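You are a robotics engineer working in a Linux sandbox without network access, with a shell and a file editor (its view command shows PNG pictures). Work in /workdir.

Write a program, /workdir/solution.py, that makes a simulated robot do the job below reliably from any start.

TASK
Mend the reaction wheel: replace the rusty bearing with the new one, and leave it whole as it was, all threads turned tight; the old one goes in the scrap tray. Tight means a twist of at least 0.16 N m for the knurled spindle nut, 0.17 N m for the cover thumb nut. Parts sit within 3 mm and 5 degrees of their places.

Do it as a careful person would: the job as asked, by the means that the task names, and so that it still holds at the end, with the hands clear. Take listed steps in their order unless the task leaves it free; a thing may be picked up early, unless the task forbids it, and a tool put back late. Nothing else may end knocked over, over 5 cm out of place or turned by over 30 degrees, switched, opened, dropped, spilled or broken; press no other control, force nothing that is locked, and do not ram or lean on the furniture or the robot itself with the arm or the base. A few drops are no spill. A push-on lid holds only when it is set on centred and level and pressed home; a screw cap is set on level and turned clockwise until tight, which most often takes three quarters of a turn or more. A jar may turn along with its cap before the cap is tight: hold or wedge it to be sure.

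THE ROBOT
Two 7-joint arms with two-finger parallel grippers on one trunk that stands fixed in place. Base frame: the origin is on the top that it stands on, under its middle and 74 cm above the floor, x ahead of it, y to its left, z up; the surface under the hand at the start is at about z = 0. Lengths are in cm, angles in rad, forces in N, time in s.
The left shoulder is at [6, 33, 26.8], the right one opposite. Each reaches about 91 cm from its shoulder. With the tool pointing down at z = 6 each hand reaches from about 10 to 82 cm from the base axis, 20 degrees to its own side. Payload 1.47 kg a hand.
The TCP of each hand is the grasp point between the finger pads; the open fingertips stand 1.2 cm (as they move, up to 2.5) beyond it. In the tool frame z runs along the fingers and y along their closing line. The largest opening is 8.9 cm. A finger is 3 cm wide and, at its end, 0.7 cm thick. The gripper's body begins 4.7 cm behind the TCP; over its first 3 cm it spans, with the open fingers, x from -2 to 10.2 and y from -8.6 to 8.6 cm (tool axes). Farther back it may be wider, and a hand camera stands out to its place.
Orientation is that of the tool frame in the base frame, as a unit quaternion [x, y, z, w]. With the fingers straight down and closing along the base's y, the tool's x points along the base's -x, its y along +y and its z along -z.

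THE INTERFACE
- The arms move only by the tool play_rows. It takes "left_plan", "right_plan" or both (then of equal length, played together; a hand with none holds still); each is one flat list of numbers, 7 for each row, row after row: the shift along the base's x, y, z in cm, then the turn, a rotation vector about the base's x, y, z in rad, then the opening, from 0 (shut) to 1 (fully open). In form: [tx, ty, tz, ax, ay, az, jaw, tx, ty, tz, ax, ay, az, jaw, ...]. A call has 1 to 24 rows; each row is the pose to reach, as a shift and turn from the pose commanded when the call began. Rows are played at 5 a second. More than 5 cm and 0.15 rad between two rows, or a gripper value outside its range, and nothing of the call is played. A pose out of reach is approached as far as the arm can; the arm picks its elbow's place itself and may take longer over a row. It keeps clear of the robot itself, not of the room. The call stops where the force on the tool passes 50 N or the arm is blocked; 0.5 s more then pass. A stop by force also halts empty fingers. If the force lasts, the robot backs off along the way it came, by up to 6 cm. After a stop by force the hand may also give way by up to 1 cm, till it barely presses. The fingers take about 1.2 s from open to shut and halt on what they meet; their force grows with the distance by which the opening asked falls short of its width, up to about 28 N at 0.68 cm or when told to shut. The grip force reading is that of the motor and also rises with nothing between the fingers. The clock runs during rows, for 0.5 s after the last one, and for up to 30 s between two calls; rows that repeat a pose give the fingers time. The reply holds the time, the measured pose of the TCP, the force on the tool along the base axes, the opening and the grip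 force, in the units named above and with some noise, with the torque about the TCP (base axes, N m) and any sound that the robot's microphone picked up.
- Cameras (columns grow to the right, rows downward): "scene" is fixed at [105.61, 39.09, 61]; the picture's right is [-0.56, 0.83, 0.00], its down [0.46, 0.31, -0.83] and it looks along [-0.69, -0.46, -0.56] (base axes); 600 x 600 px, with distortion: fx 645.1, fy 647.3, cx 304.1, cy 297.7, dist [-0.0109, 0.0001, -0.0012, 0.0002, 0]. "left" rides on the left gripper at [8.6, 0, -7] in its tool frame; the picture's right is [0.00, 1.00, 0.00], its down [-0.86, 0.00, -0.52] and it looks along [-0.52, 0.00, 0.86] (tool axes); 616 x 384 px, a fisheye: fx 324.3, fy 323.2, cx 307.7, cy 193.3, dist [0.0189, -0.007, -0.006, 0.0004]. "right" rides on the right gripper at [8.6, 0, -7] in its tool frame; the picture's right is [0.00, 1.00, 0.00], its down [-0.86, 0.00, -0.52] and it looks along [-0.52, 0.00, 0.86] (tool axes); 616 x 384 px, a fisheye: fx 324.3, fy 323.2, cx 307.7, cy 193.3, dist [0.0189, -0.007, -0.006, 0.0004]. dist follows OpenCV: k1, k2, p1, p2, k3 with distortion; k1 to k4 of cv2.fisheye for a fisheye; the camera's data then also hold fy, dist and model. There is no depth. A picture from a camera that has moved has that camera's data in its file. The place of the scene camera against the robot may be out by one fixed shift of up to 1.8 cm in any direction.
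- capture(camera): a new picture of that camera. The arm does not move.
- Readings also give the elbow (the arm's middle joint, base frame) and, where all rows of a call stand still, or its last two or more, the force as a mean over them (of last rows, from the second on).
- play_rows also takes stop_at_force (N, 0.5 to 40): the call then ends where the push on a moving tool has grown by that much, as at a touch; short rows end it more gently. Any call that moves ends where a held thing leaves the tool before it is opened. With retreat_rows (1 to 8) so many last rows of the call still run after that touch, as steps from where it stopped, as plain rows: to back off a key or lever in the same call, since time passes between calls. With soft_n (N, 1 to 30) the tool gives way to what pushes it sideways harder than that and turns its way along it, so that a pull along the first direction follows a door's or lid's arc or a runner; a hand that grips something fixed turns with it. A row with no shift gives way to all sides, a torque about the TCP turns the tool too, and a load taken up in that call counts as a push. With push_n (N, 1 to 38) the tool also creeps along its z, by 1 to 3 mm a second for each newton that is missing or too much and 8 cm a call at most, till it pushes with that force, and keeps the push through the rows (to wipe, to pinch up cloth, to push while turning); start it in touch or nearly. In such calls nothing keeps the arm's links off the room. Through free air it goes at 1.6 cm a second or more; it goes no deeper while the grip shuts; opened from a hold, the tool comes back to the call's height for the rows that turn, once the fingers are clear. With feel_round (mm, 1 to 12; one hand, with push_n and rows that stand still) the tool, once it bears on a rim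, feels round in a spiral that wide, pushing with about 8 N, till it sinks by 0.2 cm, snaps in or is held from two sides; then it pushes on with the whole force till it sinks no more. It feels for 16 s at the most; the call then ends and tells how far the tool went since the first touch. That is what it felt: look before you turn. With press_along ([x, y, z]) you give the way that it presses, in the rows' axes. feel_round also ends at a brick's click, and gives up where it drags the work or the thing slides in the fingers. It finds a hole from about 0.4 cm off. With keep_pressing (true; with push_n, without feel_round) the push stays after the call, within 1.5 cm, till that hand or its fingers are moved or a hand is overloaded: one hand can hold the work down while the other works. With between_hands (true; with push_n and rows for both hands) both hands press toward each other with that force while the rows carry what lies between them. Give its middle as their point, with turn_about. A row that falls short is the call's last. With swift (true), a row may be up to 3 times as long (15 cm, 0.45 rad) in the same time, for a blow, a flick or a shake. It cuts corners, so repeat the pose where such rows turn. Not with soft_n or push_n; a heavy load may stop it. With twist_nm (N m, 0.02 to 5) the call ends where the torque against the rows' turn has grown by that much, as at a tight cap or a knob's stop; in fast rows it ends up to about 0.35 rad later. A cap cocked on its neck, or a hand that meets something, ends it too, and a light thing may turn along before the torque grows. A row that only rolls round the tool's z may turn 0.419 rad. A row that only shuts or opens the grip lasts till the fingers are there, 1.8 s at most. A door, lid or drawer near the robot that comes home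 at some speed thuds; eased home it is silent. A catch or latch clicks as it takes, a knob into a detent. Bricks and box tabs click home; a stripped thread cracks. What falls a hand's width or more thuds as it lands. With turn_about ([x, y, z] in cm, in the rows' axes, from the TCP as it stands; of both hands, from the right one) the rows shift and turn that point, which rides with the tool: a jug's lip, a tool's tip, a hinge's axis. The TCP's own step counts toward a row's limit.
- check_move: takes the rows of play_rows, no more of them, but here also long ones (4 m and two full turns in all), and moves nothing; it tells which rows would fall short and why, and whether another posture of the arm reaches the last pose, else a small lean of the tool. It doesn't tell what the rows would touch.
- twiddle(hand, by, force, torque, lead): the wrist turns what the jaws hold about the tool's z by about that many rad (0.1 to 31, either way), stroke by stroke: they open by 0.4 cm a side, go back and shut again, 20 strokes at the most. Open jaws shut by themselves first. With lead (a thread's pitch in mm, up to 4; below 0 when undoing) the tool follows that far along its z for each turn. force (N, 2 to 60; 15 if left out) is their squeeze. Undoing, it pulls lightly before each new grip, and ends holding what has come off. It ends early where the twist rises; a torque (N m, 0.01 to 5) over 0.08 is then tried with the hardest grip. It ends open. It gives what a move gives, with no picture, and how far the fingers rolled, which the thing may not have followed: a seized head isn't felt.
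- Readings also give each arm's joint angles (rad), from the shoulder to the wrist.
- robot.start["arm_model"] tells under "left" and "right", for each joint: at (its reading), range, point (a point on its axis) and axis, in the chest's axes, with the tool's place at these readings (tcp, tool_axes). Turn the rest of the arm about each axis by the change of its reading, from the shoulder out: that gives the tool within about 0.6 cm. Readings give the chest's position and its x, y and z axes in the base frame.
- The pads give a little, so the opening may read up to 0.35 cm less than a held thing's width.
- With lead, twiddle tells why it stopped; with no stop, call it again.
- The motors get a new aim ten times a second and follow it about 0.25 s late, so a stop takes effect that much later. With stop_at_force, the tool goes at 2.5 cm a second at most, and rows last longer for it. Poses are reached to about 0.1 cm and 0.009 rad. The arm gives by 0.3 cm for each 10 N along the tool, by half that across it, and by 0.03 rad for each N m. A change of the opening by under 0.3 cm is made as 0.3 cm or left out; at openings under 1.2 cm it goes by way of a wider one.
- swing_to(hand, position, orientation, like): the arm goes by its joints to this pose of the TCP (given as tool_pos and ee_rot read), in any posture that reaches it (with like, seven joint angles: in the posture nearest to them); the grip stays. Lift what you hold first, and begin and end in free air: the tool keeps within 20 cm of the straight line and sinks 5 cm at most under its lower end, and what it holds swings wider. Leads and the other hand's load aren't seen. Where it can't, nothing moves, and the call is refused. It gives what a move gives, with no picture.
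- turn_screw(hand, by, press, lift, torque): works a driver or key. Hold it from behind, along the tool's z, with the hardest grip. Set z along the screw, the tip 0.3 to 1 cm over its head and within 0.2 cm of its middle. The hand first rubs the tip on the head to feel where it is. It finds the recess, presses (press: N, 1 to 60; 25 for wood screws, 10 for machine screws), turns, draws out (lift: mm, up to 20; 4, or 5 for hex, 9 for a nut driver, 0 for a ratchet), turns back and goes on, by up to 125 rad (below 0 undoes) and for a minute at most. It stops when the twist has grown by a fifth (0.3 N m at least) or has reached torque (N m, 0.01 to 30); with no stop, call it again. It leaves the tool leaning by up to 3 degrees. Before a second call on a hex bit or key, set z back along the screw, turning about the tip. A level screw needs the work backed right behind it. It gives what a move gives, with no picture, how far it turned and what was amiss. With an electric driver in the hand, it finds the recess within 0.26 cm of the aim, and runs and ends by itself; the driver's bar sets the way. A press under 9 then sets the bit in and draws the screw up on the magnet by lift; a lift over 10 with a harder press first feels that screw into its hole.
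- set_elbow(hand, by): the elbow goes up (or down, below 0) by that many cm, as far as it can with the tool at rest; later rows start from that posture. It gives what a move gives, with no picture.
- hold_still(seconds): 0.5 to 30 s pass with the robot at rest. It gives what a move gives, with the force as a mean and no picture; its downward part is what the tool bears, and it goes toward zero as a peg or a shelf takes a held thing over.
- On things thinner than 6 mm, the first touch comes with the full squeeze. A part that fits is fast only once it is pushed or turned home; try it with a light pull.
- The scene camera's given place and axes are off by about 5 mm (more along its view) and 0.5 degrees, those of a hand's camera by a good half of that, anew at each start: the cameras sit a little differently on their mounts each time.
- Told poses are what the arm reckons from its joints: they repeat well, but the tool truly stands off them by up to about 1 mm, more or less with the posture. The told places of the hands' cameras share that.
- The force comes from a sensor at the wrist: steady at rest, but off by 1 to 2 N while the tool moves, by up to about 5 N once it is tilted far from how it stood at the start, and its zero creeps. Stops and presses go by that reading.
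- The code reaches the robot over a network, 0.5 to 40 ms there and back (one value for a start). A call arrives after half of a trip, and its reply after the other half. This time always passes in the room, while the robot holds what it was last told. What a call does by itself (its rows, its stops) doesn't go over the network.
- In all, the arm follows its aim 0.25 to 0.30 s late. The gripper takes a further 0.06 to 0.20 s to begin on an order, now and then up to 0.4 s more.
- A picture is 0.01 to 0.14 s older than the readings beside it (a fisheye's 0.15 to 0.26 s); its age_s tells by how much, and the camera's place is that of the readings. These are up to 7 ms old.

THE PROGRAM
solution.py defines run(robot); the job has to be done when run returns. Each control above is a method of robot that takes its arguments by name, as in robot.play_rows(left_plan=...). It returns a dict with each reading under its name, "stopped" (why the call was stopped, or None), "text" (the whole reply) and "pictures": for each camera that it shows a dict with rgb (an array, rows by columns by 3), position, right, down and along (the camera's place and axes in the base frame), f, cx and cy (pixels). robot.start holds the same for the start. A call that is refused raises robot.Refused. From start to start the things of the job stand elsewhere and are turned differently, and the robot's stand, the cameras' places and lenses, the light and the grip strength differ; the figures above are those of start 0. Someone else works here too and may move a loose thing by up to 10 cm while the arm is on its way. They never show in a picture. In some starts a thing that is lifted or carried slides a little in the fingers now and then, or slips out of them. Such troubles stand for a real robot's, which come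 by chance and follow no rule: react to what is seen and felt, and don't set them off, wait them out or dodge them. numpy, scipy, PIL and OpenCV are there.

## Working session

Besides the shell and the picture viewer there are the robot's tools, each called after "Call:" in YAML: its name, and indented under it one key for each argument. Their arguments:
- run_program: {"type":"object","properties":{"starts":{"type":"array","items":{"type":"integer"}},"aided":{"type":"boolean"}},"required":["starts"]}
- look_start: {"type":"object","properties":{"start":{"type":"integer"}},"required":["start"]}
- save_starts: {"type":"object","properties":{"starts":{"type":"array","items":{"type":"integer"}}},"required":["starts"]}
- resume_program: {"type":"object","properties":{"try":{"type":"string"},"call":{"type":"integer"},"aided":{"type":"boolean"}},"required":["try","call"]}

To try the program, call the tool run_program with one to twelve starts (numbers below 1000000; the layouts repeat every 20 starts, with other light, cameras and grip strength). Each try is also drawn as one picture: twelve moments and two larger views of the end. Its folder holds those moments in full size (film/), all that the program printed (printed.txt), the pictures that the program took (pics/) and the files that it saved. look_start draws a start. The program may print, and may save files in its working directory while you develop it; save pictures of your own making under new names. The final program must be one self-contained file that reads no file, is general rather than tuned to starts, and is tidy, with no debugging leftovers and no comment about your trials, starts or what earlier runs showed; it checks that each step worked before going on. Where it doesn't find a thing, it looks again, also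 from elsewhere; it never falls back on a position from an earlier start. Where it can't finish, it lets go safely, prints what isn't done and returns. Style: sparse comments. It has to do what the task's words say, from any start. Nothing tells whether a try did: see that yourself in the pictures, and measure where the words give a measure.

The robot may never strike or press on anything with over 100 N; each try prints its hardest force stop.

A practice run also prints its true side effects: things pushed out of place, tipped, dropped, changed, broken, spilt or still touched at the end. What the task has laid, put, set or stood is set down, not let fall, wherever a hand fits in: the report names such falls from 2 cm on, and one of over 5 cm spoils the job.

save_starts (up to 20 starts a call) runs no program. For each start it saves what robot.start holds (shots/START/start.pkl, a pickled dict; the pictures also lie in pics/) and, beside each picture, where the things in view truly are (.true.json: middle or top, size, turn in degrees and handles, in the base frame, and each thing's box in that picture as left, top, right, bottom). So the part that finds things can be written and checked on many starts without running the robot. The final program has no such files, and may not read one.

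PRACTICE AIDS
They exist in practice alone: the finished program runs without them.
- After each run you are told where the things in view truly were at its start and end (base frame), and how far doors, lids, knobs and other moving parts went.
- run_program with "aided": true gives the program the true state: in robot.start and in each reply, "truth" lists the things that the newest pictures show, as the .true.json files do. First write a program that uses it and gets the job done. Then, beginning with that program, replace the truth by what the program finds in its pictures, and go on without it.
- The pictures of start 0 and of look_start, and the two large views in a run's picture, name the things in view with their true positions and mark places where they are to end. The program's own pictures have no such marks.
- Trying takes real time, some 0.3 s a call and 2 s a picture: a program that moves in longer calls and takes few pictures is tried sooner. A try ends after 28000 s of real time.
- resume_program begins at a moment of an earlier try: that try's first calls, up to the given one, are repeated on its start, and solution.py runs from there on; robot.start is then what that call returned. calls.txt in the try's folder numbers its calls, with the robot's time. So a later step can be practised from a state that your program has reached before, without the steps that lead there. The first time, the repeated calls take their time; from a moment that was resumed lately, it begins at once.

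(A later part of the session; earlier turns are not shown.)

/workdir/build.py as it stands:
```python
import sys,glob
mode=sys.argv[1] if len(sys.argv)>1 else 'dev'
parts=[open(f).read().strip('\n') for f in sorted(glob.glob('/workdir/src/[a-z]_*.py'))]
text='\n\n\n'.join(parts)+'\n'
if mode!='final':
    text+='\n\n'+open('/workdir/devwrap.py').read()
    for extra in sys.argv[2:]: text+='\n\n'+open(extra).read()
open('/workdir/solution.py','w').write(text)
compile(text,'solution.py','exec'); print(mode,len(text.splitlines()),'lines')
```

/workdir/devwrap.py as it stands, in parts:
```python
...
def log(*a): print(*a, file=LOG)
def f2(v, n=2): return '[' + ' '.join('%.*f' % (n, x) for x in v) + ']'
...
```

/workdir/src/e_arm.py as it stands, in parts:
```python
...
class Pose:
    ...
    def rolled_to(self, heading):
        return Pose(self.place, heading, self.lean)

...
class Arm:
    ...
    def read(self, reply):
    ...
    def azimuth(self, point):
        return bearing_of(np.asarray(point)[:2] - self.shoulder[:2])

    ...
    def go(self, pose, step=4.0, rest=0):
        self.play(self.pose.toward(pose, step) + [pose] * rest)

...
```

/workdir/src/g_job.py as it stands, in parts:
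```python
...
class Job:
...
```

```bash
cd /workdir && cat src/e_arm.py; cat x_el.py
```

```text
LEANS = (-0.5, 0.9)


class Pose:
    """A tool pose: the TCP, the camera side's direction (not wrapped), and a lean of the fingers that way."""

    def __init__(self, place, heading, lean=0.0):
        self.place, self.heading, self.lean = np.array(place, float), float(heading), float(lean)

    @property
    def axes(self):
        return about_z(self.heading) @ turn([0, -self.lean, 0]) @ np.diag([1.0, -1.0, -1.0])

    def moved(self, shift):
        return Pose(self.place + shift, self.heading, self.lean)

    def raised(self, by):
        return self.moved(by * UP)

    def at_height(self, z):
        return Pose(at(self.place, z), self.heading, self.lean)

    def rolled_to(self, heading):
        return Pose(self.place, heading, self.lean)

    def shifted(self, aside=0.0, ahead=0.0):
        return self.moved(self.axes @ (aside, 0, ahead))

    def lowest_tip(self, width):
        return self.place[2] - finger_reach(width) * math.cos(self.lean) - 1.5 * abs(math.sin(self.lean))

    def resembles(self, other):
        return (abs(self.heading - other.heading) < 0.5 and abs(self.lean - other.lean) < 0.1
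                and gap(self.place, other.place) < 2)

    def toward(self, other, step=4.0, swing=0.13, pivot=None):
        """Rows from here to the other pose: straight, or curving round a pivot."""
        a, b = (np.array([*p.place, p.heading, p.lean]) for p in (self, other))
        length, angle = norm(b[:3] - a[:3]), norm(b[3:] - a[3:])
        if pivot is not None:
            for q in a, b:
                q[:2] = gap(q, pivot), bearing_of(q[:2] - pivot[:2])
            length = norm([b[0] - a[0], max(a[0], b[0]) * (b[1] - a[1]), b[2] - a[2]])
        count = max(1, math.ceil(max(length / step, angle / swing) - 1e-6))
        rows = [a + (b - a) * (i + 1) / count for i in range(count)]
        return [Pose(q[:3] if pivot is None else at(pivot + q[0] * ray(q[1]), q[2]), q[3], q[4]) for q in rows]


def plain_grip(part, heading, lean, slant):
    """Holds the part by its axis at a slant to it, with the fingertips as deep as without a slant."""
    tip, own = finger_reach(part.width), Pose(UP, heading, lean - slant).axes
    rise = part.grip - tip + tip * math.cos(slant) + 1.4 * abs(math.sin(slant))
    back = (rise - part.height + 0.4) * math.tan(slant)
    return Pose(part.centre - (rise - part.height / 2) * own[:, 2] - back * own[:, 0], heading, lean)


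def tumbled_grip(part, heading, width, turning=False):
    """Holds a small part that lies on its side or its head; `turning` leaves room for a quarter turn."""
    now, then = (part.height - part.waist, part.radius) if part.on_head else (part.radius, part.waist)
    deep, aside, leans = now - 0.2, 0.0, np.array(LEANS)
    if turning:
        room_below = (now - 0.15, then) - 1.5 * np.abs(np.sin(leans))
        deep, aside = np.linalg.solve(np.c_[np.cos(leans), -np.sin(leans)], room_below)
    pose = Pose(part.place + part.waist * part.axes[:, 2], heading, leans[0] * turning)
    return pose.shifted(aside, deep - finger_reach(width))


def headings_along(line, azimuth):
    return [azimuth + wrap(bearing_of(line) - azimuth, PI) + k * PI for k in (-1, 0, 1)]


def side_grips(part, azimuth):
    """(cost, pose) for the ways to take a part across its axis."""
    up, headings = part.axes[:, 2] * (-1 if part.on_head else 1), list(azimuth + np.arange(-2.1, 2.2, 0.3))
    if up[2] < 0.999:
        headings += headings_along(up, azimuth)
    if part.keyed:
        headings += headings_along(part.axes[:, 0], azimuth)
    for heading in headings:
        skew, along = abs(up @ ray(heading + PI / 2)), math.atan2(-up @ ray(heading), up[2])
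        if skew > 0.17:
            continue
        cost = 10 * skew + 3 * (part.keyed and abs(part.axes[:, 0] @ ray(heading + PI / 2)) > 0.02)
        if part.tilt > 0.7 and not part.large:
            for aside in 0, -1.1, 1.1:
                yield cost + 6 + 2 * abs(aside), tumbled_grip(part, heading, part.width).shifted(aside)
            if along < 0 or part.on_head:
                yield cost, tumbled_grip(part, heading, part.width, True)
            continue
        loose = itertools.product((0, 0.2, 0.35, 0.5, 0.7, -0.2, -0.35), (0, -0.9, 0.9))
        for slant, aside in [(0, 0)] if part.seated or part.on_head else loose:
            if LEANS[0] < along + slant < LEANS[1]:
                yield (cost + 4 * bool(slant or aside) + 4 * abs(slant) + 2 * abs(aside),
                       plain_grip(part, heading, along + slant, slant).shifted(aside))


def end_grips(part, azimuth):
    """(cost, pose) for the ways to take a small part that lies on its side by its two ends."""
    middle = (part.height / 2 - part.waist) * part.axes[:, 2]
    for heading, aside in itertools.product(headings_along(np.cross(UP, part.axes[:, 2]), azimuth), (0, -0.9, 0.9)):
        pose = tumbled_grip(part, heading, part.height).shifted(aside)
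        yield 2 * abs(aside), Pose(pose.place + middle, heading)


def ear_grips(part, azimuth):
    """(cost, pose) for the ways to take the cover by an ear when it lies on its head."""
    for heading, side in itertools.product(headings_along(part.axes[:, 0], azimuth), EITHER):
        yield 0, Pose(part.place + side * 7.2 * part.axes[:, 0] + 1.0 * UP, heading)


def rough_grips(part, azimuth):
    """(cost, pose) for the ways to pinch a small part without regard to how it lies."""
    floor = part.centre[2] - part.depth
    for roll, lean, aside in itertools.product(np.arange(-2.1, 2.2, 0.15), (0, 0.35, 0.7, -0.35), (0, -1, 1)):
        pose = Pose(part.centre, azimuth + roll, lean).shifted(aside)
        ahead = (pose.lowest_tip(part.width) - floor - 0.25) / math.cos(lean)
        if ahead + finger_reach(part.width) > 0.3:
            yield 4 * abs(lean) + abs(aside), pose.shifted(ahead=ahead)


def kinds_of_grip(part):
    """(grips, the part's width between the fingers, their play on the way down), the best kind first."""
    if part.large and part.tilt > 1.2:
        grips, play = (ear_grips, 1.6) if part.keyed else (side_grips, 0.6)
        return [(grips, part.under_width, play)] if part.on_head else []
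    across = [(side_grips, part.width, play) for play in ((2.2, 1.0) if part.standing else (1.2, 0.7))]
    return across + [(end_grips, part.height, 1.0)] if abs(part.axes[2, 2]) < 0.3 else across


class Load:
    """A held part and its pose in the tool frame."""

    def __init__(self, part, width=None):
        self.part, self.width = part, width or part.width
        self.offset, self.axes = part.grip * UP, np.diag([1.0, -1.0, -1.0])

    def note(self, arm, place, axes):
        """Takes over a pose in the room, squared up and centred as the pads leave it."""
        centre, axes = (place + axes[:, 2] * self.part.height / 2 - arm.place) @ arm.axes, arm.axes.T @ axes
        up = axes[:, 2] * ((0, 1, 0) if abs(axes[1, 2]) > 0.7 else (1, 0, 1))
        up /= norm(up)
        self.offset, self.axes = centre * (1, 0, 1) - up * self.part.height / 2, turn(np.cross(axes[:, 2], up)) @ axes
        return self

    @property
    def centre(self):
        return self.offset + self.axes[:, 2] * self.part.height / 2

    @property
    def lean(self):
        """The lean of the tool at which the part is level; a quarter turn where it is held by its ends."""
        lean = PI / 2 if abs(self.axes[1, 2]) > 0.7 else math.atan2(self.axes[0, 2], -self.axes[2, 2])
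        return lean if abs(lean) > 0.02 else 0.0

    @property
    def askew(self):
        return abs(self.lean) > 0.06 or abs(self.offset[0]) > 0.4 or self.offset[2] > self.part.grip + 0.8

    def resting(self):
        """The lean at which to lay the part down, as near to upright as can be, and its underside's height then."""
        part = self.part
        for quarters, z in ((0, 0.0), (1, part.radius), (-1, part.radius), (2, part.height)):
            lean = wrap(self.lean - quarters * PI / 2)
            if LEANS[0] - 0.1 < lean < LEANS[1] + 0.25 or part.large:
                break
        return float(np.clip(lean, *LEANS)), z

    def pose_for(self, place, heading, lean=None):
        pose = Pose(place, heading, self.lean if lean is None else lean)
        pose.place = pose.place - pose.axes @ self.offset
        return pose

    def heading_for(self, yaw):
        return yaw - bearing_of(Pose(UP, 0, self.lean).axes @ self.axes[:, 0])


class Arm:
    OPEN = 8.88

    def __init__(self, robot, name):
        self.robot, self.name = robot, name
        self.side = 1 if name == "left" else -1
        self.shoulder = np.array([6.0, 33.0 * self.side, 26.8])
        self.mount, self.calibrated = np.zeros(6), False
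        self.opening, self.load = self.OPEN, None
        self.home = [*robot.start[f"{name}_joint angles"][:6], 0.0]
        self.read(robot.start)
        self.aim_at_reading()

    def read(self, reply):
        def value(key):
            return reply[f"{self.name}_{key}"]

        self.place, self.axes = np.array(value("tool_pos")), Rotation.from_quat(value("ee_rot")).as_matrix()
        self.force = np.array(reply.get(f"{self.name}_mean force", value("wrist_force")))
        self.width, self.elbow = value("grip_width"), np.array(value("elbow"))
        joints = value("joint angles")
        self.swivel, self.bend, self.roll = joints[2], joints[5], self.side * joints[6]

    def aim_at_reading(self):
        guess = self.azimuth(self.place) + self.roll
        heading = guess + wrap(bearing_of(self.axes[:, 1]) + PI / 2 - guess)
        self.pose = Pose(self.place, heading, math.atan2(self.axes[:, 2] @ ray(heading), -self.axes[2, 2]))
        self.aim_place, self.aim_axes = self.place, self.axes

    def azimuth(self, point):
        return bearing_of(np.asarray(point)[:2] - self.shoulder[:2])

    def roll_for(self, pose):
        return pose.heading - self.azimuth(pose.place)

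    def strain(self, pose):
        """A cost for rolling far, and for leaning outward, which straightens the wrist."""
        roll = abs(self.roll_for(pose))
        return 0.4 * roll + 10 * max(pose.lean - 0.4, 0) * max(1.3 - roll, 0)

    def polar(self, radius, azimuth, z, roll=0.0):
        return Pose(at(self.shoulder + radius * ray(azimuth), z), azimuth + roll)

    def wrist(self, pose):
        fingers, out = pose.axes[:, 2], ray(self.azimuth(pose.place))
        return pose.place - 24.7 * fingers - 7.6 * (out - (out @ fingers) * fingers)

    def in_range(self, pose):
        wrist = self.wrist(pose) - self.shoulder
        return (10.3 < norm(wrist) < 62.5 and norm(wrist[:2]) > 7.5 and wrist @ ray(self.azimuth(pose.place)) > 4
                and gap(pose.place, self.shoulder * (1, -1, 1)) > 19)

    def stretch(self, pose):
        """How far the wrist lies outside the span in which the arm moves freely."""
        return max(abs(norm(self.wrist(pose) - self.shoulder) - 35) - 19, 0)

    def forearm(self, pose):
        """Points along the forearm, with the elbow taken to stand high."""
        wrist = self.wrist(pose)
        way = wrist - self.shoulder
        span = min(norm(way), 64.0)
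        rise = math.acos(np.clip((29.8 ** 2 + span ** 2 - 35.1 ** 2) / (2 * 29.8 * span), -1, 1))
        rise += math.atan2(way[2], math.hypot(way[0], way[1]))
        elbow = self.shoulder + 29.8 * (math.cos(rise) * ray(bearing_of(way)) + math.sin(rise) * UP)
        return wrist + (elbow - wrist) * np.array([[0.0], [0.2], [0.4], [0.7]])

    def plan(self, poses, openings):
        rows, before = [], np.zeros(3)
        for pose, opening in zip(poses, openings):
            swing = rotvec(pose.axes @ self.aim_axes.T)
            other_way = swing * (1 - 2 * PI / max(norm(swing), 1e-9))
            before = min(swing, other_way, key=lambda v: norm(v - before)) if norm(swing) > 0.1 else swing
            rows += [*(pose.place - self.aim_place), *before, min(opening / self.OPEN, 1.0)]
        return [float(v) for v in rows]

    def can_follow(self, poses):
        poses = poses[::-1][::len(poses) // 20 + 1][::-1]
        try:
            reply = self.robot.check_move(**{f"{self.name}_plan": self.plan(poses, [self.opening] * len(poses))})
        except self.robot.Refused:
            return False
        return "fall short" not in reply["text"]

    def play(self, poses, openings=None, **options):
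        """Goes through the poses. Returns whether a stop that the options asked for ended it."""
        openings = openings or [self.opening] * len(poses)
        for i in range(0, len(poses), 24):
            rows = slice(i, i + 24)
            reply = self.robot.play_rows(**{f"{self.name}_plan": self.plan(poses[rows], openings[rows])}, **options)
            if self.played(reply, poses[rows], openings[rows][-1], "push_n" in options):
                return True
        return False

    def played(self, reply, poses, opening, pressed=False):
        start, stop = self.pose, reply["stopped"] or ""
        fell_short = "out of reach" in reply["text"]
        self.read(reply)
        self.opening = opening
        if "on the row's line" in stop:
            way = poses[-1].place - start.place
            place = start.place + way * ((self.place - start.place) @ way) / (way @ way)
            self.pose = Pose(place, start.heading, start.lean)
            self.aim_place = place
        elif stop or fell_short or pressed:
            self.aim_at_reading()
        else:
            self.pose = poses[-1]
            self.aim_place, self.aim_axes = self.pose.place, self.pose.axes
        if self.load and ("left the tool" in stop or self.width < self.load.width - 1.0):
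            part, self.load = self.load.part, None
            part.place, part.axes, part.seated = at(self.place, 0), np.eye(3), False
            raise Slipped(f"the {part.name} slipped out of the fingers")
        if "passed its limit" in stop or "blocked" in stop:
            raise Bumped(f"the {self.name} arm met something")
        if fell_short:
            raise OutOfReach(f"the {self.name} arm fell short")
        return bool(stop)

    def go(self, pose, step=4.0, rest=0):
        self.play(self.pose.toward(pose, step) + [pose] * rest)

    def settle(self, pose, within=0.055):
        """Goes to the pose and trims away what the readings show to be left over, unless it touches something."""
        free_force = self.force
        self.go(pose, 2.5, rest=1)
        for _ in range(5):
            miss, twist = pose.place - self.place, rotvec(pose.axes @ self.axes.T)
            if norm(miss * (1, 1, 0.4)) < within and norm(twist) < 0.007 or norm(self.force - free_force) > 3.5:
                break
            self.aim_place, self.aim_axes = self.aim_place - 0.7 * miss, turn(-0.7 * twist) @ self.aim_axes
            self.play([pose, pose])

    def feel_to(self, z, force, step=0.2):
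        """Moves straight up or down to a height; returns whether it met resistance first."""
        return self.play(self.pose.toward(self.pose.at_height(z), step), stop_at_force=force)

    def set_opening(self, opening):
        self.play([self.pose], [opening])

    def twist(self, by, torque, pitch):
        """Turns what lies between the fingers clockwise. Returns whether it stood still under the torque."""
        reply = self.robot.twiddle(hand=self.name, by=by, force=60, torque=torque, lead=10 * pitch)
        self.read(reply)
        self.aim_at_reading()
        self.opening = self.width
        return "rose to the torque" in (reply["stopped"] or "") and abs(float(reply["fingers rolled"])) < 0.08

    def reset_posture(self):
        """Goes high up and swings by the joints into the posture that the arm began with.

        Where no swing is found on the spot, leaning outward unbends a backward wrist, and from far out one is easier.
        """
        leaning, far = Pose(self.polar(52, 0, 38).place, 0, 1.5), self.polar(58, -0.3 * self.side, 36)
        for start in [self.pose.at_height(34)] + [leaning] * (self.bend < 0) + [far]:
            with contextlib.suppress(OutOfReach):
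                self.play(self.pose.toward(start, pivot=self.shoulder) + [start])
            azimuth = self.azimuth(self.place)
            goals = itertools.product((30, 35, 41), (azimuth, azimuth / 2, self.side / 2))
            if self.place[2] < 25 or any(self.swing_home(*goal) for goal in goals):
                return

    def swing_home(self, radius, azimuth):
        goal = self.polar(radius, azimuth, 36)
        try:
            self.read(self.robot.swing_to(hand=self.name, position=goal.place.tolist(), like=self.home,
                                          orientation=Rotation.from_matrix(goal.axes).as_quat().tolist()))
        except self.robot.Refused:
            return False
        self.aim_at_reading()
        return self.bend > 0 and abs(self.swivel) < PI / 2

    def pause(self):
        self.read(self.robot.hold_still(seconds=0.5))
        return self.force

    def look(self):
        self.pause()
        picture = self.robot.capture(camera=self.name)["pictures"][self.name]
        return Shot(picture, self.place, self.axes, self.width, self.mount)

    def tend_elbow(self, goal):
        """Keeps the elbow high, except for a goal so near the shoulder that it is reached only with the elbow out."""
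        by = 25 * (self.elbow[2] < self.forearm(self.pose)[-1, 2] - 6)
        if norm(self.wrist(goal) - self.shoulder) < 13.2:
            by = self.shoulder[2] - 3 - self.elbow[2] if gap(self.place, goal.place) < 3 else by
        if abs(by) > 2:
            with contextlib.suppress(self.robot.Refused):
                self.read(self.robot.set_elbow(hand=self.name, by=by))


def play_together(robot, paths):
    count = max(map(len, paths.values()))
    for i in range(0, count, 24):
        rows = {arm: (path + path[-1:] * (count - len(path)))[i:i + 24] for arm, path in paths.items()}
        reply = robot.play_rows(**{f"{arm.name}_plan": arm.plan(rows[arm], [arm.opening] * 24) for arm in rows})
        for arm in rows:
            arm.read(reply)
            arm.aim_at_reading()
        for arm, poses in rows.items():
            arm.played(reply, poses, arm.opening)


def real_run(robot):
    job = Job(robot)
    arm = job.arm = job.main = job.arms[1]
    arm.opening = arm.width
    J = lambda: f2(robot._r.hold_still(seconds=0.5)['right_joint angles'])
    def el(by):
        o = robot._r.set_elbow(hand='right', by=by); arm.read(o)
        log('set', by, arm.place, arm.elbow, f2(o['right_joint angles']))
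    here = arm.pose
    el(-15)
    for k in range(3):
        arm.play([here] * 6); log('dwell', arm.elbow, J())
    el(-15)
    if arm.elbow[2] < 30: el(25)
    for z in (3, 6, 10):
        arm.play(here.toward(here.raised(z)) + here.raised(z).toward(here) + [here]); log('bob', z, arm.elbow, J())
    el(-15); el(25)
    for d in (3, 6):
        out = here.moved(d * ray(arm.azimuth(here.place))).raised(2)
        arm.play(here.toward(out) + [out] * 3); log('out', d, arm.elbow, J())
        arm.play(out.toward(here) + [here]); log('in', d, arm.elbow, J())
```

```bash
cd /workdir && grep -v check_move runs/064_start527/calls.txt | sed -n 45,80p; ls runs/064_start527; sed -n 60,330p src/g_job.py
```

```text
53 53.7 s play_rows
54 54.7 s hold_still
55 54.7 s capture
56 58.5 s play_rows
59 63.5 s play_rows
60 64.3 s set_elbow
77 65.2 s play_rows
84 67.2 s play_rows
85 68.2 s set_elbow
102 69.1 s play_rows
111 70.7 s play_rows
112 72.6 s set_elbow
118 75.2 s play_rows
119 76.2 s play_rows
120 78.1 s play_rows
121 79.1 s hold_still
122 83.2 s play_rows
123 87.1 s play_rows
124 91.2 s play_rows
125 95.2 s play_rows
126 99.3 s play_rows
127 103.2 s play_rows
128 107.5 s play_rows
129 111.3 s play_rows
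130 115.4 s play_rows
131 119.1 s play_rows
132 123.4 s play_rows
133 127.3 s play_rows
134 131.7 s play_rows
135 135.6 s play_rows
136 139.7 s play_rows
137 143.4 s play_rows
138 147.7 s play_rows
139 151.4 s play_rows
140 155.8 s play_rows
141 157.1 s play_rows
calls.txt
film
film.png
pics
printed.txt
solution.py
        return arm.can_follow(rows + before.toward(pose.raised(HOVER), 12, 0.6, arm.shoulder) + [pose])

    def best_pose(self, options, width, without=(), least=0.3, shut=None):
        """The pose of the cheapest (cost, arm, pose) option that is in reach. Changes to its arm.

        The hand must have room there with its fingers `width` apart, and to close them to `shut`.
        """
        ranked, checks = [], [(0, width, 0), (3, width, 0), (HOVER, width, 0)] + [(0, shut, 0.3)] * bool(shut)
        for arm, group in itertools.groupby(options, key=lambda option: option[1]):
            group = [(cost + arm.strain(pose), pose) for cost, _, pose in group
                     if abs(arm.roll_for(pose)) < ROLL_LIMIT and all(map(arm.in_range, (pose, pose.raised(HOVER))))]
            if group:
                rooms = np.min([self.room.clearances(arm, [pose.raised(z) for _, pose in group], opening, without)
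                                + leeway for z, opening, leeway in checks], axis=0)
                ranked += [(cost - min(room, 2.5), arm, pose)
                           for (cost, pose), room in zip(group, rooms) if room > least]
        failed = {arm: [] for arm in self.arms}
        for _, arm, pose in sorted(ranked, key=lambda option: option[0]):
            nearby = [other for other in failed[arm] if gap(other.place, pose.place) < 4]
            if len(failed[arm]) < 30 and len(nearby) < 8 and not any(map(pose.resembles, nearby)):
                self.use(arm)
                if self.reachable(pose):
                    return pose
                failed[arm].append(pose)
        raise OutOfReach("no way to get the hand there")

    def views_over(self, point, z, rolls, reach=52):
        """Pictures from above a point with the hand rolled several ways, or from as near to that as there is room."""
        arm, shots = self.arm, []
        above = arm.polar(np.clip(gap(point, arm.shoulder), 22, reach), arm.azimuth(point), z)
        shifts = [0 * UP] + [size * ray(angle) for size in (4, 9) for angle in np.arange(6) * PI / 3]
        changes = sorted(itertools.product(shifts, (0, 0.35, -0.35, 0.7, -0.7)),
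                         key=lambda change: 0.12 * norm(change[0]) + abs(change[1]))
        for roll in sorted(rolls, reverse=arm.roll > 0):
            poses = [Pose(above.place + shift, above.heading + roll + more)
                     for shift, more in changes if abs(roll + more) < 2.4]
            rooms = self.room.clearances(arm, poses, arm.opening)
            for pose in [p for p, room in zip(poses, rooms) if room > 1.0 and arm.in_range(p)][:3]:
                try:
                    self.travel(pose)
                except OutOfReach:
                    continue
                except Bumped:
                    return shots
                shots.append(self.look())
                break
        return shots

    # Getting to know the bench

    def sweep(self, radius, azimuth):
        """Both hands look round from high up."""
        shots = []
        play_together(self.robot, {a: a.pose.toward(a.pose.at_height(36)) for a in self.arms})
        senses = {a: math.copysign(1, a.roll) for a in self.arms}
        for i, roll in enumerate((2.3, 0.77, -0.77, -2.3)):
            goals = {a: a.polar(radius, azimuth * a.side, 36, roll * senses[a]) for a in self.arms}
            play_together(self.robot, {a: a.pose.toward(goal, 4, 0.4 if i else 0.13, a.shoulder) + [goal]
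                                       for a, goal in goals.items()})
            shots += [a.look() for a in self.arms]
        return shots

    def survey(self):
        room, shots = self.room, []
        for radius, azimuth in ((28, -0.3), (46, -0.2), (32, 0.9)):
            shots += self.sweep(radius, azimuth)
            found = spot_wheel(shots)
            if found:
                break
        else:
            raise Trouble("the wheel was not found")
        self.place_wheel(*found)
        backs = [room.wheel_yaw + s * PI / 2 + d for s in EITHER for d in np.arange(-0.56, 0.57, 0.08)]
        room.leaflet = Leaflet.spot(shots, room.wheel, backs)
        self.note_loose_things(shots)

        self.arm = self.main = max(self.arms, key=self.merit)
        idle = next(a for a in self.arms if a is not self.main)
        idle.play(idle.pose.toward(self.parked(idle), pivot=idle.shoulder))
        high = self.views_over(room.wheel, 34, (-2.2, -0.75, 0.75, 2.2), 48)
        for shot in shots + high:
            shot.screen = None
        room.leaflet = (Leaflet.spot(shots + high, room.wheel, backs)
                        or Leaflet.spot(shots + high, room.wheel, np.arange(0, 2 * PI, 0.08)))
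        self.calibrate(high)
        self.note_loose_things(shots + high)
        self.map_table(shots + high)
        if room.tray is None:
            self.find_tray()
        if self.new.place is None:
            self.search(self.new)

    def place_wheel(self, centre, yaw):
        self.room.wheel, self.room.wheel_yaw = at(centre, 0), yaw
        for part in self.room.parts:
            part.seat = at(centre, part.seat_z)
        for nut, side in zip(self.thumb_nuts, EITHER):
            nut.seat = nut.seat + side * STUD_SPAN * ray(yaw)
        for part in self.stack:
            part.place, part.axes, part.seated = part.seat, about_z(yaw), True

    def note_loose_things(self, shots):
        room = self.room
        for shot in shots:
            shot.screen = room.leaflet
        room.tray, room.tray_yaw = spot_tray(shots, room.wheel, 55) or (None, 0.0)
        rings = [at(xy, 0) for xy, score in spot_blue_rings(shots, room.wheel, 55) if score > 0.3]
        self.new.place = next((p for p in rings if room.wheel_blocks()[0].distance(p) > 1.0), None)

    def map_table(self, shots):
        """For each point of the table, how far bare top reaches round it."""
        self.table = Patch(self.room.wheel, 50, 0.5)
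        room = ndimage.distance_transform_edt(np.pad(bare_table(shots, self.table, self.room.wheel), 1))[1:-1, 1:-1]
        room *= self.table.step
        regions, _ = ndimage.label(room > 2.5)
        beside_wheel = np.unique(regions[(self.table.away(self.room.wheel) < 17) & (regions > 0)])
        self.table_room = room * np.isin(regions, beside_wheel)

    def free_rolls(self, arm, place, width, swivel=0.0):
        """The widest run of headings at which the hand has room at this place on the wheel."""
        headings = arm.azimuth(place) - swivel + np.linspace(-2.5, 2.5, 51)
        poses = [Pose(place + z * UP, heading) for z in (0, 4) for heading in headings]
        if not (arm.in_range(poses[0]) and arm.in_range(poses[0].raised(HOVER))):
            return headings[25], headings[25]
        strict, lax = (self.room.clearances(arm, poses, width, without).reshape(2, -1).min(0)
                       for without in (["wheel"], ["wheel", STAND_BAR]))
        run = headings[25:26]
        for margin in (0.7, 0.0, -0.6, -1.2):
            runs, count = ndimage.label((lax > 0.7) & (strict > margin))
            run = headings[runs == np.bincount(runs)[1:].argmax() + 1] if count else run
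            if np.ptp(run) > 1.0:
                break
        return run[0], run[-1]

    def merit(self, arm):
        """How well an arm is placed for the job."""
        sites = [nut.seat + nut.grip * UP for nut in (*self.thumb_nuts, self.spindle_nut)]
        strokes = [np.ptp(self.free_rolls(arm, site, 4.0)) for site in sites]
        radii = [gap(site, arm.shoulder) for site in sites]
        errands = [arm.in_range(Pose(at(p, 3), 0)) for p in (self.room.tray, self.new.place) if p is not None]
        return (3 * min(min(strokes), 2.5) + 0.3 * sum(strokes) + 0.7 * sum(errands)
                - 0.15 * max(0, 27 - min(radii)) - 0.1 * max(0, max(radii) - 50))

    def calibrate(self, high):
        """Fits the wheel's pose and the camera's mount together, from all sides and two distances."""
        room, arm = self.room, self.arm
        fit = high and Fit(high, WHEEL, room.wheel, about_z(room.wheel_yaw), [1, 1, 0.5, 0, 0, 0.1], (8, 6, 4, 3, 2))
        if fit and fit.support > 0.25:
            self.place_wheel(fit.place, fit.yaw)
        shots = list(high)
        for heights in ((12.5, 16, 12.5, 16), (15, 13, 19, 13), (20, 14, 14, 20)):
            for roll, z in zip(sorted((-2.2, -0.75, 0.75, 2.2), reverse=arm.roll > 0), heights):
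                shots += self.views_over(room.wheel, z, [roll], 66)
            if len(shots) < len(high) + 3:
                continue
            fit = Fit(shots, WHEEL, room.wheel, about_z(room.wheel_yaw),
                      [1, 1, 0.01, 0, 0, 0.1] + [0.3] * 3 + [0.005] * 3, (12, 9, 6, 4, 3, 2, 1.5))
            if fit.support > 0.35:
                arm.mount[:], arm.calibrated = fit.mount, True
                self.place_wheel(fit.place, fit.yaw)
                return
        raise Trouble("the wheel could not be measured")

    # Finding loose things

    def on_bench(self, point):
        return gap(point, self.room.wheel) < 36 or self.table_room[self.table.away(point) < 5].any()

    def open_to(self, part):
        """A test of whether the middle of the part can be at a point."""
        unsure = [p for p in self.room.parts if p is part or p in self.lost or part.large and not p.seated]
        solids = self.room.obstacles([*unsure, STAND_BAR])
        return lambda point: gap(point, part.seat) < 0.5 or self.on_bench(point) and all(
            solid.distance(point) > (-0.7 if part.large else 0.2) for solid in solids)

    def sight(self, part, shots, near, span, bases=(0.0,)):
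        """Looks for the part standing upright at one of some heights, and notes where it is."""
        lift = 0.05 if self.arm.calibrated and len(bases) == 1 else 0.3
        fit = find_standing(shots, part, near, span, bases, self.open_to(part), lift)
        if fit:
            part.place, part.axes, part.seated = fit.place, fit.axes, part.on_axis(fit, self.room.wheel_yaw)
            self.lost.discard(part)
        return fit

    def sight_fallen(self, part, shots, near, span):
        """Looks for the part lying anyhow, and notes where it is."""
        fit = find_fallen(shots, part, near, span, self.open_to(part)) if len(shots) > 1 else None
        if fit:
            part.rest_at(fit)
            if part.reversible and part.axes[:, 2] @ (UP + 0.3 * ray(self.arm.azimuth(part.place))) < 0:
                part.place, part.axes = part.flipped(part.place, part.axes)
            part.seated = False
            self.lost.discard(part)
        return fit

    def sight_on_axis(self, part, shots):
        fit = self.sight(part, shots, part.seat, 0.4, np.arange(part.seat_z, part.entry_z, 0.3))
        return fit and part.seated

    def leads(self, part, shots, near, span):
        """Points where the part seems to be, the likeliest first."""
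        for hunt in self.sight_fallen, self.sight:
            if hunt(part, shots, near, span):
                yield part.centre
        if span < 30 and len(shots) > 1:
            yield from list(filter(self.open_to(part), blobs(shots, part, near, span)))[:2]

    def search(self, part):
        """Looks for a part from ever more places, and has a closer look at whatever seems to be it."""
        room, dismissed = self.room, []
        near = room.wheel if part.place is None else part.place
        self.open_hand(Arm.OPEN)
        stations = [(self.arm, *station) for station in ((near, 18, 16), (near, 28, 28), (room.wheel, 30, 45))]
        stations += [(arm, arm.polar(42, arm.side * azimuth, 0).place, 30, 38)
                     for arm in sorted(self.arms, key=lambda a: a is not self.arm) for azimuth in (-0.6, 0.1, 0.9)]
        for arm, point, z, span in [station for station in stations if self.on_bench(station[1])]:
            self.forget(part)
            self.use(arm)
            shots = self.views_over(point, z, (-1.9, 0, 1.9), 64 if z < 20 else 54)
            if not shots:
                continue
            if room.tray is not None:
                room.tray, room.tray_yaw = spot_tray(shots, room.tray, 11) or (room.tray, room.tray_yaw)
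            if gap(point, part.seat) < span and self.sight_on_axis(part, shots):
                return
            for lead in self.leads(part, shots, point, span):
                if sum(gap(lead, other) < 2 for other in dismissed) < 2 and self.look_closely(part, lead):
                    return
                dismissed.append(lead)
        self.forget(part)
        part.place = near
        raise Hopeless(f"the {part.name} was not found")

    def forget(self, part):
        self.lost.add(part)
        part.place, part.axes, part.seated = None, np.eye(3), False

    def look_closely(self, part, centre):
        shots = self.views_over(centre, centre[2] + (12 if part.large else 9), (-1.7, 0, 1.7), 66)
        if shots and (gap(centre, part.seat) < 1 and self.sight_on_axis(part, shots)
                      or self.sight_fallen(part, shots, centre, 2 + 0.3 * part.radius)
                      or self.sight(part, shots, centre, 3)):
            return True
        self.forget(part)
        return False

    def find_tray(self):
        room = self.room
        near = room.wheel if room.tray is None else room.tray
        for point, z, span in ((near, 26, 25), (room.wheel, 33, 55), (self.arm.polar(30, 0, 0).place, 33, 50)):
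            shots = self.views_over(point, z, (-1.9, 0, 1.9))
            found = shots and spot_tray(shots, point, span)
            if found:
                room.tray, room.tray_yaw = found
                return
        raise Trouble("the scrap tray was not found")

    # Picking up and laying down

    def open_hand(self, opening):
        if abs(self.arm.opening - opening) > 0.05:
            self.arm.set_opening(opening)

    def grip_pose(self, part, arms, grips, width, opening):
        options = [(cost + 12 * (arm is not self.main) + 5 * sum(map(pose.resembles, self.failed_grips)), arm, pose)
                   for arm in arms for cost, pose in grips(part, arm.azimuth(part.centre))
                   if pose.lowest_tip(width) > 0]
        return self.best_pose(options, opening, [part, "wheel"] if part.seated else [part], 0.05, width)

    def plan_grip(self, part, arms):
        """The pose at which to take a part, its width between the fingers, and their opening on the way down."""
```

```bash
cd /workdir && cat > x_j.py <<'E'
def real_run(robot):
    s = robot._r.start
    log('start', f2(s['right_tool_pos']), f2(s['right_elbow']), f2(s['right_joint angles']), f2(s['right_ee_rot']))
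    for k in range(2):
        o = robot._r.set_elbow(hand='right', by=-15)
        log('set', f2(o['right_tool_pos']), f2(o['right_elbow']), f2(o['right_joint angles']), o['text'][:300])
E
python3 build.py dev x_j.py; sed -n 1,60p src/g_job.py; grep -n "def back_off" -A22 src/g_job.py
```

```text
dev 2369 lines
HOVER = 7.0
ROLL_LIMIT = 2.3
PATIENCE = 12
TIGHT_TWISTS = (0.25, 0.25, 0.25, 0.22, 0.22, 0.19)


class Job:
    def __init__(self, robot):
        self.robot = robot
        self.arms = [Arm(robot, "left"), Arm(robot, "right")]
        self.arm = self.main = self.arms[0]
        self.thumb_nuts = [ThumbNut(), ThumbNut()]
        self.cover, self.spindle_nut, self.flywheel = Cover(), SpindleNut(), Flywheel()
        self.old, self.new = OldBearing(), NewBearing()
        self.stack = [*self.thumb_nuts, self.cover, self.spindle_nut, self.flywheel, self.old]
        self.room = Room([*self.stack, self.new])
        self.table = self.table_room = None
        self.taken_spots, self.failed_grips, self.lost = [], [], set()
        self.something_fell = False

    # Moving about

    def look(self):
        shot = self.arm.look()
        shot.screen = self.room.leaflet
        return shot

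    def travel(self, goal, without=()):
        self.arm.tend_elbow(goal)
        rows = self.room.route(self.arm, goal, without)
        if rows is None:
            raise OutOfReach(f"no clear way for the {self.arm.name} arm to {goal.place.round()}")
        self.arm.play(rows + [goal])

    def use(self, arm):
        """Makes this the working arm and takes the other one out of its way."""
        if arm is not self.arm:
            self.travel(self.parked(self.arm))
            self.arm = arm

    @staticmethod
    def parked(arm):
        return arm.polar(30, 0.7 * arm.side, 38)

    def straighten(self):
        """Lets the hand hang straight, with the wrist bent the usual way."""
        arm = self.arm
        if abs(arm.pose.lean) > 0.25:
            with contextlib.suppress(OutOfReach):
                self.travel(Pose(arm.pose.place, arm.pose.heading))
        if arm.bend < 0:
            arm.reset_posture()

    def reachable(self, pose):
        """Asks the robot whether the arm can come down to the pose."""
        arm = self.arm
        high = arm.polar(np.clip(gap(pose.place, arm.shoulder), 28, 50), arm.azimuth(pose.place), 30)
        rows = arm.pose.raised(3).toward(high, 12, 0.6, arm.shoulder) if gap(arm.pose.place, pose.place) > 25 else []
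        before = rows[-1] if rows else arm.pose
        return arm.can_follow(rows + before.toward(pose.raised(HOVER), 12, 0.6, arm.shoulder) + [pose])
852:    def back_off(self):
853-        """After trouble: gets the hand into free air, leaving a part that is stuck where it is."""
854-        if any(arm.pose.lean > 1.2 for arm in self.arms):
855-            self.draw_apart()
856-        arm = self.arm
857-        with contextlib.suppress(OutOfReach):
858-            arm.play([arm.pose])
859-        if not arm.load and arm.opening == 0:
860-            self.open_hand(min(arm.width + 1.0, Arm.OPEN))
861-        for unwind in (0, 0.6, 0.6):
862-            with contextlib.suppress(OutOfReach):
863-                if unwind:
864-                    arm.go(arm.pose.rolled_to(arm.pose.heading - math.copysign(unwind, arm.roll)))
865-                if arm.pose.place[2] < 12.5 and arm.feel_to(13, 14, 0.4) and arm.load:
866-                    self.lost.add(arm.load.part)
867-                    arm.load.part.place, arm.load = at(arm.place, 0), None
868-                    self.open_hand(min(arm.width + 1.0, Arm.OPEN))
869-                    arm.feel_to(13, 14, 0.4)
870-                return self.straighten()
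871-
872-    def persist(self, step, part):
873-        """Does a step, and after trouble takes it up again from wherever the part then is."""
874-        troubles = []
```

Call:
resume_program:
  try: "064_start527"
  call: 111

```text
start 527: the program ran to its end; ended at 74 s after 2 calls; force stops 0; side effects: none; picture: runs/067_start527/film.png
truly, at the start (base frame, cm): new bearing middle [20.0, -13.2, 0.7], turned -2.0 degrees; domed wheel cover middle [8.7, -10.5, 6.9], turned 90.0 degrees; cover thumb nut middle [8.7, -17.3, 6.6], turned 90.0 degrees; cover thumb nut middle [8.7, -3.7, 6.6], turned 90.0 degrees; scrap top [11.4, 12.7, 0.4], turned -145.0 degrees
truly, at the end (base frame, cm): new bearing middle [20.0, -13.2, 0.7], turned -2.0 degrees; domed wheel cover middle [8.7, -10.5, 6.9], turned 90.0 degrees; cover thumb nut middle [8.7, -17.3, 6.6], turned 90.0 degrees; cover thumb nut middle [8.7, -3.7, 6.6], turned 90.0 degrees; scrap top [11.4, 12.7, 0.4], turned -145.0 degrees; leaflet middle [-19.1, -4.0, 13.3], turned 83.0 degrees; scrap tray middle [11.4, 12.7, 1.3], turned -145.0 degrees
```

Call:
resume_program:
  try: "064_start527"
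  call: 84

```text
start 527: the program ran to its end; ended at 69 s after 2 calls; force stops 0; side effects: none; picture: runs/068_start527/film.png
truly, at the start (base frame, cm): new bearing middle [20.0, -13.2, 0.7], turned -2.0 degrees; domed wheel cover middle [8.7, -10.5, 6.9], turned 90.0 degrees; cover thumb nut middle [8.7, -17.3, 6.6], turned 90.0 degrees; cover thumb nut middle [8.7, -3.7, 6.6], turned 90.0 degrees; scrap top [11.4, 12.7, 0.4], turned -145.0 degrees
truly, at the end (base frame, cm): new bearing middle [20.0, -13.2, 0.7], turned -2.0 degrees; domed wheel cover middle [8.7, -10.5, 6.9], turned 90.0 degrees; cover thumb nut middle [8.7, -17.3, 6.6], turned 90.0 degrees; cover thumb nut middle [8.7, -3.7, 6.6], turned 90.0 degrees; scrap top [11.4, 12.7, 0.4], turned -145.0 degrees; leaflet middle [-19.1, -4.0, 13.3], turned 83.0 degrees; scrap tray middle [11.4, 12.7, 1.3], turned -145.0 degrees
```

Call:
resume_program:
  try: "064_start527"
  call: 56

```text
start 527: the program ran to its end; ended at 61 s after 2 calls; force stops 0; side effects: none; picture: runs/069_start527/film.png
truly, at the start (base frame, cm): new bearing middle [20.0, -13.2, 0.7], turned -2.0 degrees; domed wheel cover middle [8.7, -10.5, 6.9], turned 90.0 degrees; cover thumb nut middle [8.7, -17.3, 6.6], turned 90.0 degrees; cover thumb nut middle [8.7, -3.7, 6.6], turned 90.0 degrees; scrap top [11.4, 12.7, 0.4], turned -145.0 degrees
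truly, at the end (base frame, cm): new bearing middle [20.0, -13.2, 0.7], turned -2.0 degrees; domed wheel cover middle [8.7, -10.5, 6.9], turned 90.0 degrees; cover thumb nut middle [8.7, -17.3, 6.6], turned 90.0 degrees; cover thumb nut middle [8.7, -3.7, 6.6], turned 90.0 degrees; scrap top [11.4, 12.7, 0.4], turned -145.0 degrees; scrap tray middle [11.4, 12.7, 1.3], turned -145.0 degrees; leaflet middle [-19.1, -4.0, 13.3], turned 83.0 degrees
```

```bash
cd /workdir && cp cand_063.py solution.py; for r in 067 068 069; do echo == $r; cat runs/${r}_start527/printed.txt | cut -c1-420; done; for r in 061_start507 051_start407 046_start347 041_start327 037_start307 035_start207; do echo == $r; cat runs/$r/printed.txt | cut -c1-150 | head -5; done
```

```text
== 067
== 068
== 069
== 061_start507
The wheel is mended and the rusty bearing lies in the tray.
== 051_start407
the flywheel slipped out of the fingers
no clear way for the right arm to [12. 13. 13.]
no clear way for the right arm to [12. 13. 13.]
no way to get the hand there
the thumb nut slipped out of the fingers
== 046_start347
the thumb nut slipped out of the fingers
the thumb nut slipped out of the fingers
the cover slipped out of the fingers
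the spindle nut slipped out of the fingers
the flywheel slipped out of the fingers
== 041_start327
the thumb nut slipped out of the fingers
the flywheel slipped out of the fingers
the rusty bearing slipped out of the fingers
the flywheel slipped out of the fingers
the spindle nut slipped out of the fingers
== 037_start307
the cover slipped out of the fingers
the spindle nut slipped out of the fingers
the flywheel slipped out of the fingers
the new bearing slipped out of the fingers
the new bearing slipped out of the fingers
== 035_start207
the cover slipped out of the fingers
The wheel is mended and the rusty bearing lies in the tray.
```

```bash
cd /workdir && ls runs/067_start527 runs/066_start527; cat devwrap.py | head -60; cat lg.sh
```

```text
runs/066_start527:
calls.txt
film
film.png
log.txt
printed.txt
solution.py
texts.txt

runs/067_start527:
calls.txt
film
film.png
log.txt
printed.txt
solution.py
# ---------------- development harness ----------------
import sys, time, pickle, traceback, os
np.set_printoptions(precision=2, suppress=True, linewidth=200)
LOG = open('log.txt', 'w', buffering=1)
def log(*a): print(*a, file=LOG)
def f2(v, n=2): return '[' + ' '.join('%.*f' % (n, x) for x in v) + ']'
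JOB = [None]; SHOTS = []; TRUTH = [None]
TNAME = {'thumb nut': 'thumb nut', 'spindle nut': 'spindle nut', 'cover': 'wheel cover', 'flywheel': 'flywheel', 'new bearing': 'new bearing', 'rusty bearing': 'rusty'}
def true_of(part, near):
    c = [t for t in TRUTH[0] or [] if TNAME[part.name] in t['name'] and 'centre' in t]
    if not c: return None
    t = min(c, key=lambda t: norm(np.array(t['centre']) - near))
    return np.array(t['centre']) - part.height / 2 * UP, t['yaw'], t['tilt']
def versus(part, place):
    t = true_of(part, place)
    return 'truth -' if t is None else 'err %s yaw %s tilt %s%s' % (f2(place - t[0]), t[1], t[2], ' BAD' if norm(place - t[0]) > 0.35 else '')
class Proxy:
    def __init__(s, robot):
        s._r, s.start, s.Refused, s.n, s.t0, s.seen = robot, robot.start, robot.Refused, 0, time.time(), set()
    def __getattr__(s, name):
        def call(**kw):
            s.n += 1
            who = '<'.join(f.name for f in traceback.extract_stack()[-2::-1] if not f.name.startswith('_') and f.name not in ('play', 'go', 'hold', 'rest', 'look', 'run', 'real_run', '_run_code', '_run_module', '_run_module_code', 'run_path', 'main', 'play_together', 'persist', '<module>', 'inner', '<genexpr>', '<listcomp>'))[:30]
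            try: o = getattr(s._r, name)(**kw)
            except s.Refused as e:
                log(s.n, name, who, 'REFUSED', str(e)[:300]); raise
            if name == 'check_move':
                if 'fall short' in o['text']: log(s.n, 'check', who, o['text'][:260].replace('\n', ' '))
                return o
            hands = [h for h in ('left', 'right') if h + '_plan' in kw or h == kw.get('hand') or name == 'hold_still' and h == JOB[0].arm.name]
            opts = {k: v for k, v in kw.items() if not k.endswith('_plan') and k not in ('camera', 'hand', 'seconds')}
            for h in hands:
                R = Rotation.from_quat(o[h + '_ee_rot']).as_matrix()
                log(s.n, '%.0f' % o['time_s'], h[0], who, len(kw.get(h + '_plan', ())) // 7 or name[:4], ' '.join('%s=%s' % (k[:5], v) for k, v in opts.items()), f2(o[h + '_tool_pos']), 'h%.2f' % bearing_of(R[:, 0]),
                    'l%.3f' % math.acos(min(1, -R[2, 2])), 'F' + f2(o.get(h + '_mean force', o[h + '_wrist_force']), 1), 'T' + f2(o[h + '_wrist_torque']), 'w%.2f' % o[h + '_grip_width'],
                    'j%.2f' % o[h + '_joint angles'][6], 'e%d' % o[h + '_elbow'][2], 'STOP ' + o['stopped'][:60] if o['stopped'] else '', 'REACH' if 'out of reach' in o['text'] else '',
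                    {k: str(v)[:160] for k, v in o.items() if not k.startswith(('left', 'right', 'chest', 'stop')) and k not in ('time_s', 'truth', 'pictures', 'text')} or '')
            kind = (name, tuple(sorted(opts)), (o['stopped'] or '')[:25])
            if kind not in s.seen and name != 'capture':
                s.seen.add(kind); open('texts.txt', 'a').write('== %d %s\n%s\n' % (s.n, kind, o['text']))
            if name == 'capture':
                TRUTH[0] = o.get('truth'); h = kw['camera']; job = JOB[0]
                if h != 'scene':
                    arm = job.arms[h == 'right']; place, axes = arm.place, arm.axes
                    SHOTS.append(dict(n=s.n, k=len(SHOTS), who=who, hand=h, place=place, axes=axes, width=arm.width, mount=arm.mount.copy(), truth=TRUTH[0],
                                      load=arm.load and (arm.load.part.name, arm.load.offset.copy(), arm.load.axes.copy()),
                                      parts=[(p.name, None if p.place is None else p.place.copy(), p.axes.copy(), p.seated) for p in job.room.parts],
                                      eye=np.array(o['pictures'][h]['position'])))
                    pickle.dump(SHOTS, open('shots.pkl', 'wb'))
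                    if arm.load and TRUTH[0]: log('   held', arm.load.part.name, 'offset', f2(arm.load.offset), versus(arm.load.part, place + axes @ arm.load.offset))
            return o
        return call
def spy(cls, name, after=None, before=None):
    real = getattr(cls, name)
    def inner(self, *a, **k):
        if before: before(self, *a, **k)
        out = real(self, *a, **k)
        if after: after(self, out, *a, **k)
        return out
    setattr(cls, name, inner)
#!/bin/bash
# lg.sh run from to : compact log lines
awk -v a=$2 -v b=$3 '/^[0-9]/{n=$1} n>=a&&n<=b' runs/$1/log.txt | sed -E 's/ STOP stopped in row ([0-9]+) \([a-z]+ hand\): the / STOP\1 /; s/ +/ /g; s/<[a-z_<]*//' | cut -c1-${4:-150}
```

```bash
cd /workdir && for r in 067 068 069; do echo == $r; cat runs/${r}_start527/log.txt | cut -c1-520; done; grep -n "def route" -A50 src/f_room.py
```

```text
== 067
start [8.75 -17.39 12.54] [-4.69 -57.89 39.20] [1.21 -1.31 0.23 3.16 0.24 1.30 -2.07] [-0.07 1.00 0.00 -0.00]
set [8.75 -17.32 12.53] [28.59 -52.20 23.89] [2.30 -1.78 -0.90 3.07 -0.91 1.82 -1.03] time_s: 72.6
left_tool_pos: [28.98, 52.36, 38.0]
left_ee_rot: [0.939, 0.344, 0.0, 0.0]
left_wrist_force: [0.1, 0.2, 0.2]
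left_wrist_torque: [-0.02, 0.01, -0.02]
left_grip_width: 8.87
left_gripper_force: 0.0
left_joint angles: [-0.707, -0.579, 0.005, 2.129, 0.003, 1.592, -0.002]
left_elbow: [-2.78, 2
set [8.74 -17.42 12.53] [28.88 -51.60 23.22] [2.32 -1.80 -0.90 3.06 -0.92 1.85 -1.01] time_s: 74.1
left_tool_pos: [28.97, 52.35, 38.0]
left_ee_rot: [0.939, 0.344, 0.0, 0.0]
left_wrist_force: [-0.1, 0.3, 0.3]
left_wrist_torque: [-0.04, -0.03, -0.01]
left_grip_width: 8.87
left_gripper_force: 0.0
left_joint angles: [-0.707, -0.579, 0.003, 2.129, 0.003, 1.593, -0.002]
left_elbow: [-2.78,
END calls 0 real 1 cpu 0
== 068
start [8.76 -17.36 12.54] [-2.49 -58.49 39.60] [1.28 -1.30 0.15 3.16 0.15 1.28 -1.37] [0.24 0.97 0.00 0.00]
set [8.76 -17.35 12.57] [-8.49 -56.41 38.11] [1.09 -1.35 0.39 3.15 0.39 1.34 -1.56] time_s: 68.2
left_tool_pos: [28.99, 52.34, 38.0]
left_ee_rot: [0.939, 0.344, 0.0, 0.001]
left_wrist_force: [-0.1, 0.1, 0.0]
left_wrist_torque: [-0.02, -0.02, 0.0]
left_grip_width: 8.87
left_gripper_force: 0.0
left_joint angles: [-0.707, -0.579, 0.005, 2.129, 0.003, 1.593, -0.002]
left_elbow: [-2.78,
set [8.77 -17.37 12.56] [-9.90 -55.80 37.49] [1.04 -1.36 0.44 3.14 0.44 1.36 -1.61] time_s: 69.1
left_tool_pos: [28.98, 52.34, 38.0]
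left_ee_rot: [0.939, 0.344, 0.0, 0.0]
left_wrist_force: [0.4, 0.1, 0.1]
left_wrist_torque: [-0.02, 0.05, 0.0]
left_grip_width: 8.87
left_gripper_force: 0.1
left_joint angles: [-0.707, -0.579, 0.005, 2.129, 0.003, 1.593, -0.002]
left_elbow: [-2.78, 25.
END calls 0 real 1 cpu 0
== 069
start [8.75 -10.74 15.99] [9.01 -52.39 49.20] [1.67 -0.89 -0.22 2.92 -0.19 1.11 -2.04] [-0.25 0.97 0.00 -0.00]
set [8.78 -10.74 16.01] [31.91 -45.81 33.91] [2.54 -1.44 -0.91 2.83 -0.90 1.63 -1.35] time_s: 60.0
left_tool_pos: [28.98, 52.35, 38.01]
left_ee_rot: [0.939, 0.344, 0.0, 0.0]
left_wrist_force: [0.0, -0.2, -0.1]
left_wrist_torque: [0.03, 0.0, 0.0]
left_grip_width: 8.87
left_gripper_force: 0.0
left_joint angles: [-0.707, -0.579, 0.005, 2.129, 0.003, 1.592, -0.002]
left_elbow: [-2.78, 25
set [8.78 -10.74 15.98] [34.68 -34.40 18.91] [2.95 -1.95 -0.93 2.77 -1.09 2.15 -1.05] time_s: 61.2
left_tool_pos: [28.98, 52.35, 38.01]
left_ee_rot: [0.939, 0.344, 0.0, 0.0]
left_wrist_force: [0.1, 0.0, 0.0]
left_wrist_torque: [0.0, 0.01, 0.0]
left_grip_width: 8.87
left_gripper_force: 0.1
left_joint angles: [-0.707, -0.579, 0.005, 2.129, 0.003, 1.593, -0.002]
left_elbow: [-2.78, 25.4
END calls 0 real 1 cpu 0
112:    def route(self, arm, goal, without=()):
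113-        """Rows that take the hand to the goal, as low as is safe; or None."""
114-        start = arm.pose
115-        width = arm.width if arm.load else arm.opening
116-        ends = self.clearances(arm, [start, goal], width, without)
117-        refusals = 0
118-        for _, stops, pivot in sorted(self.ways(arm, start, goal), key=lambda way: way[0]):
119-            legs = [(p, q) for p, q in zip(stops, stops[1:])
120-                    if norm(q.place - p.place) + abs(q.heading - p.heading) + abs(q.lean - p.lean) > 1e-6]
121-            fine = [start] + [r for p, q in legs for r in p.toward(q, 1.5, 0.15, pivot)]
122-            needed = np.full(len(fine), 1.5)
123-            for end, margin in zip((start, goal), ends):
124-                near = np.array([gap(p.place, end.place) < 3 for p in fine])
125-                needed[near] = np.minimum(needed[near], margin - 0.2)
126-            between = [p for p in fine if min(norm(p.place - start.place), norm(p.place - goal.place)) > 2]
127-            if arm.in_range(start) and arm.in_range(goal) and not all(map(arm.in_range, between[::2])):
128-                continue
129-            if (self.clearances(arm, fine, width, without) < needed).any():
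130-                continue
131-            rows = [start] * (not legs)
132-            for p, q in legs:
133-                rolling = norm(q.place - p.place) + abs(q.lean) + abs(p.lean) < 1e-6 and not arm.load
134-                rows += [p] * (rolling and not rows)
135-                rows += p.toward(q, 3.4 if arm.load else 4.2, 0.4 if rolling else 0.13, pivot) + [q]
136-            for choice in [self.lowered(arm, rows, without)] * bool(arm.load) + [rows]:
137-                if arm.can_follow(choice):
138-                    return choice
139-            refusals += 1
140-            if refusals > 7:
141-                break
142-        return None
143-
144-
```

```bash
cd /workdir && cat > x_el2.py <<'E'
def real_run(robot):
    job = Job(robot)
    arm = job.arm = job.main = job.arms[1]
    arm.opening = arm.width
    J = lambda: f2(robot._r.hold_still(seconds=0.5)['right_joint angles'])
    def el(by):
        o = robot._r.set_elbow(hand='right', by=by); arm.read(o)
        log('set', by, arm.place, arm.elbow, f2(o['right_joint angles']))
    here = arm.pose
    log('start', arm.place, here.heading, arm.azimuth(arm.place), arm.elbow, J())
    for d in (0.0, -0.4, -0.8, 0.4, 0.8, 1.2):
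        try:
            arm.go(here.rolled_to(here.heading + d), rest=1)
        except Trouble as t:
            log(t)
        log('roll', d, arm.elbow, J())
        el(-15)
        if arm.elbow[2] < 30:
            log('GOOD')
            el(25)
E
python3 build.py dev x_el2.py
```

```text
dev 2383 lines
```

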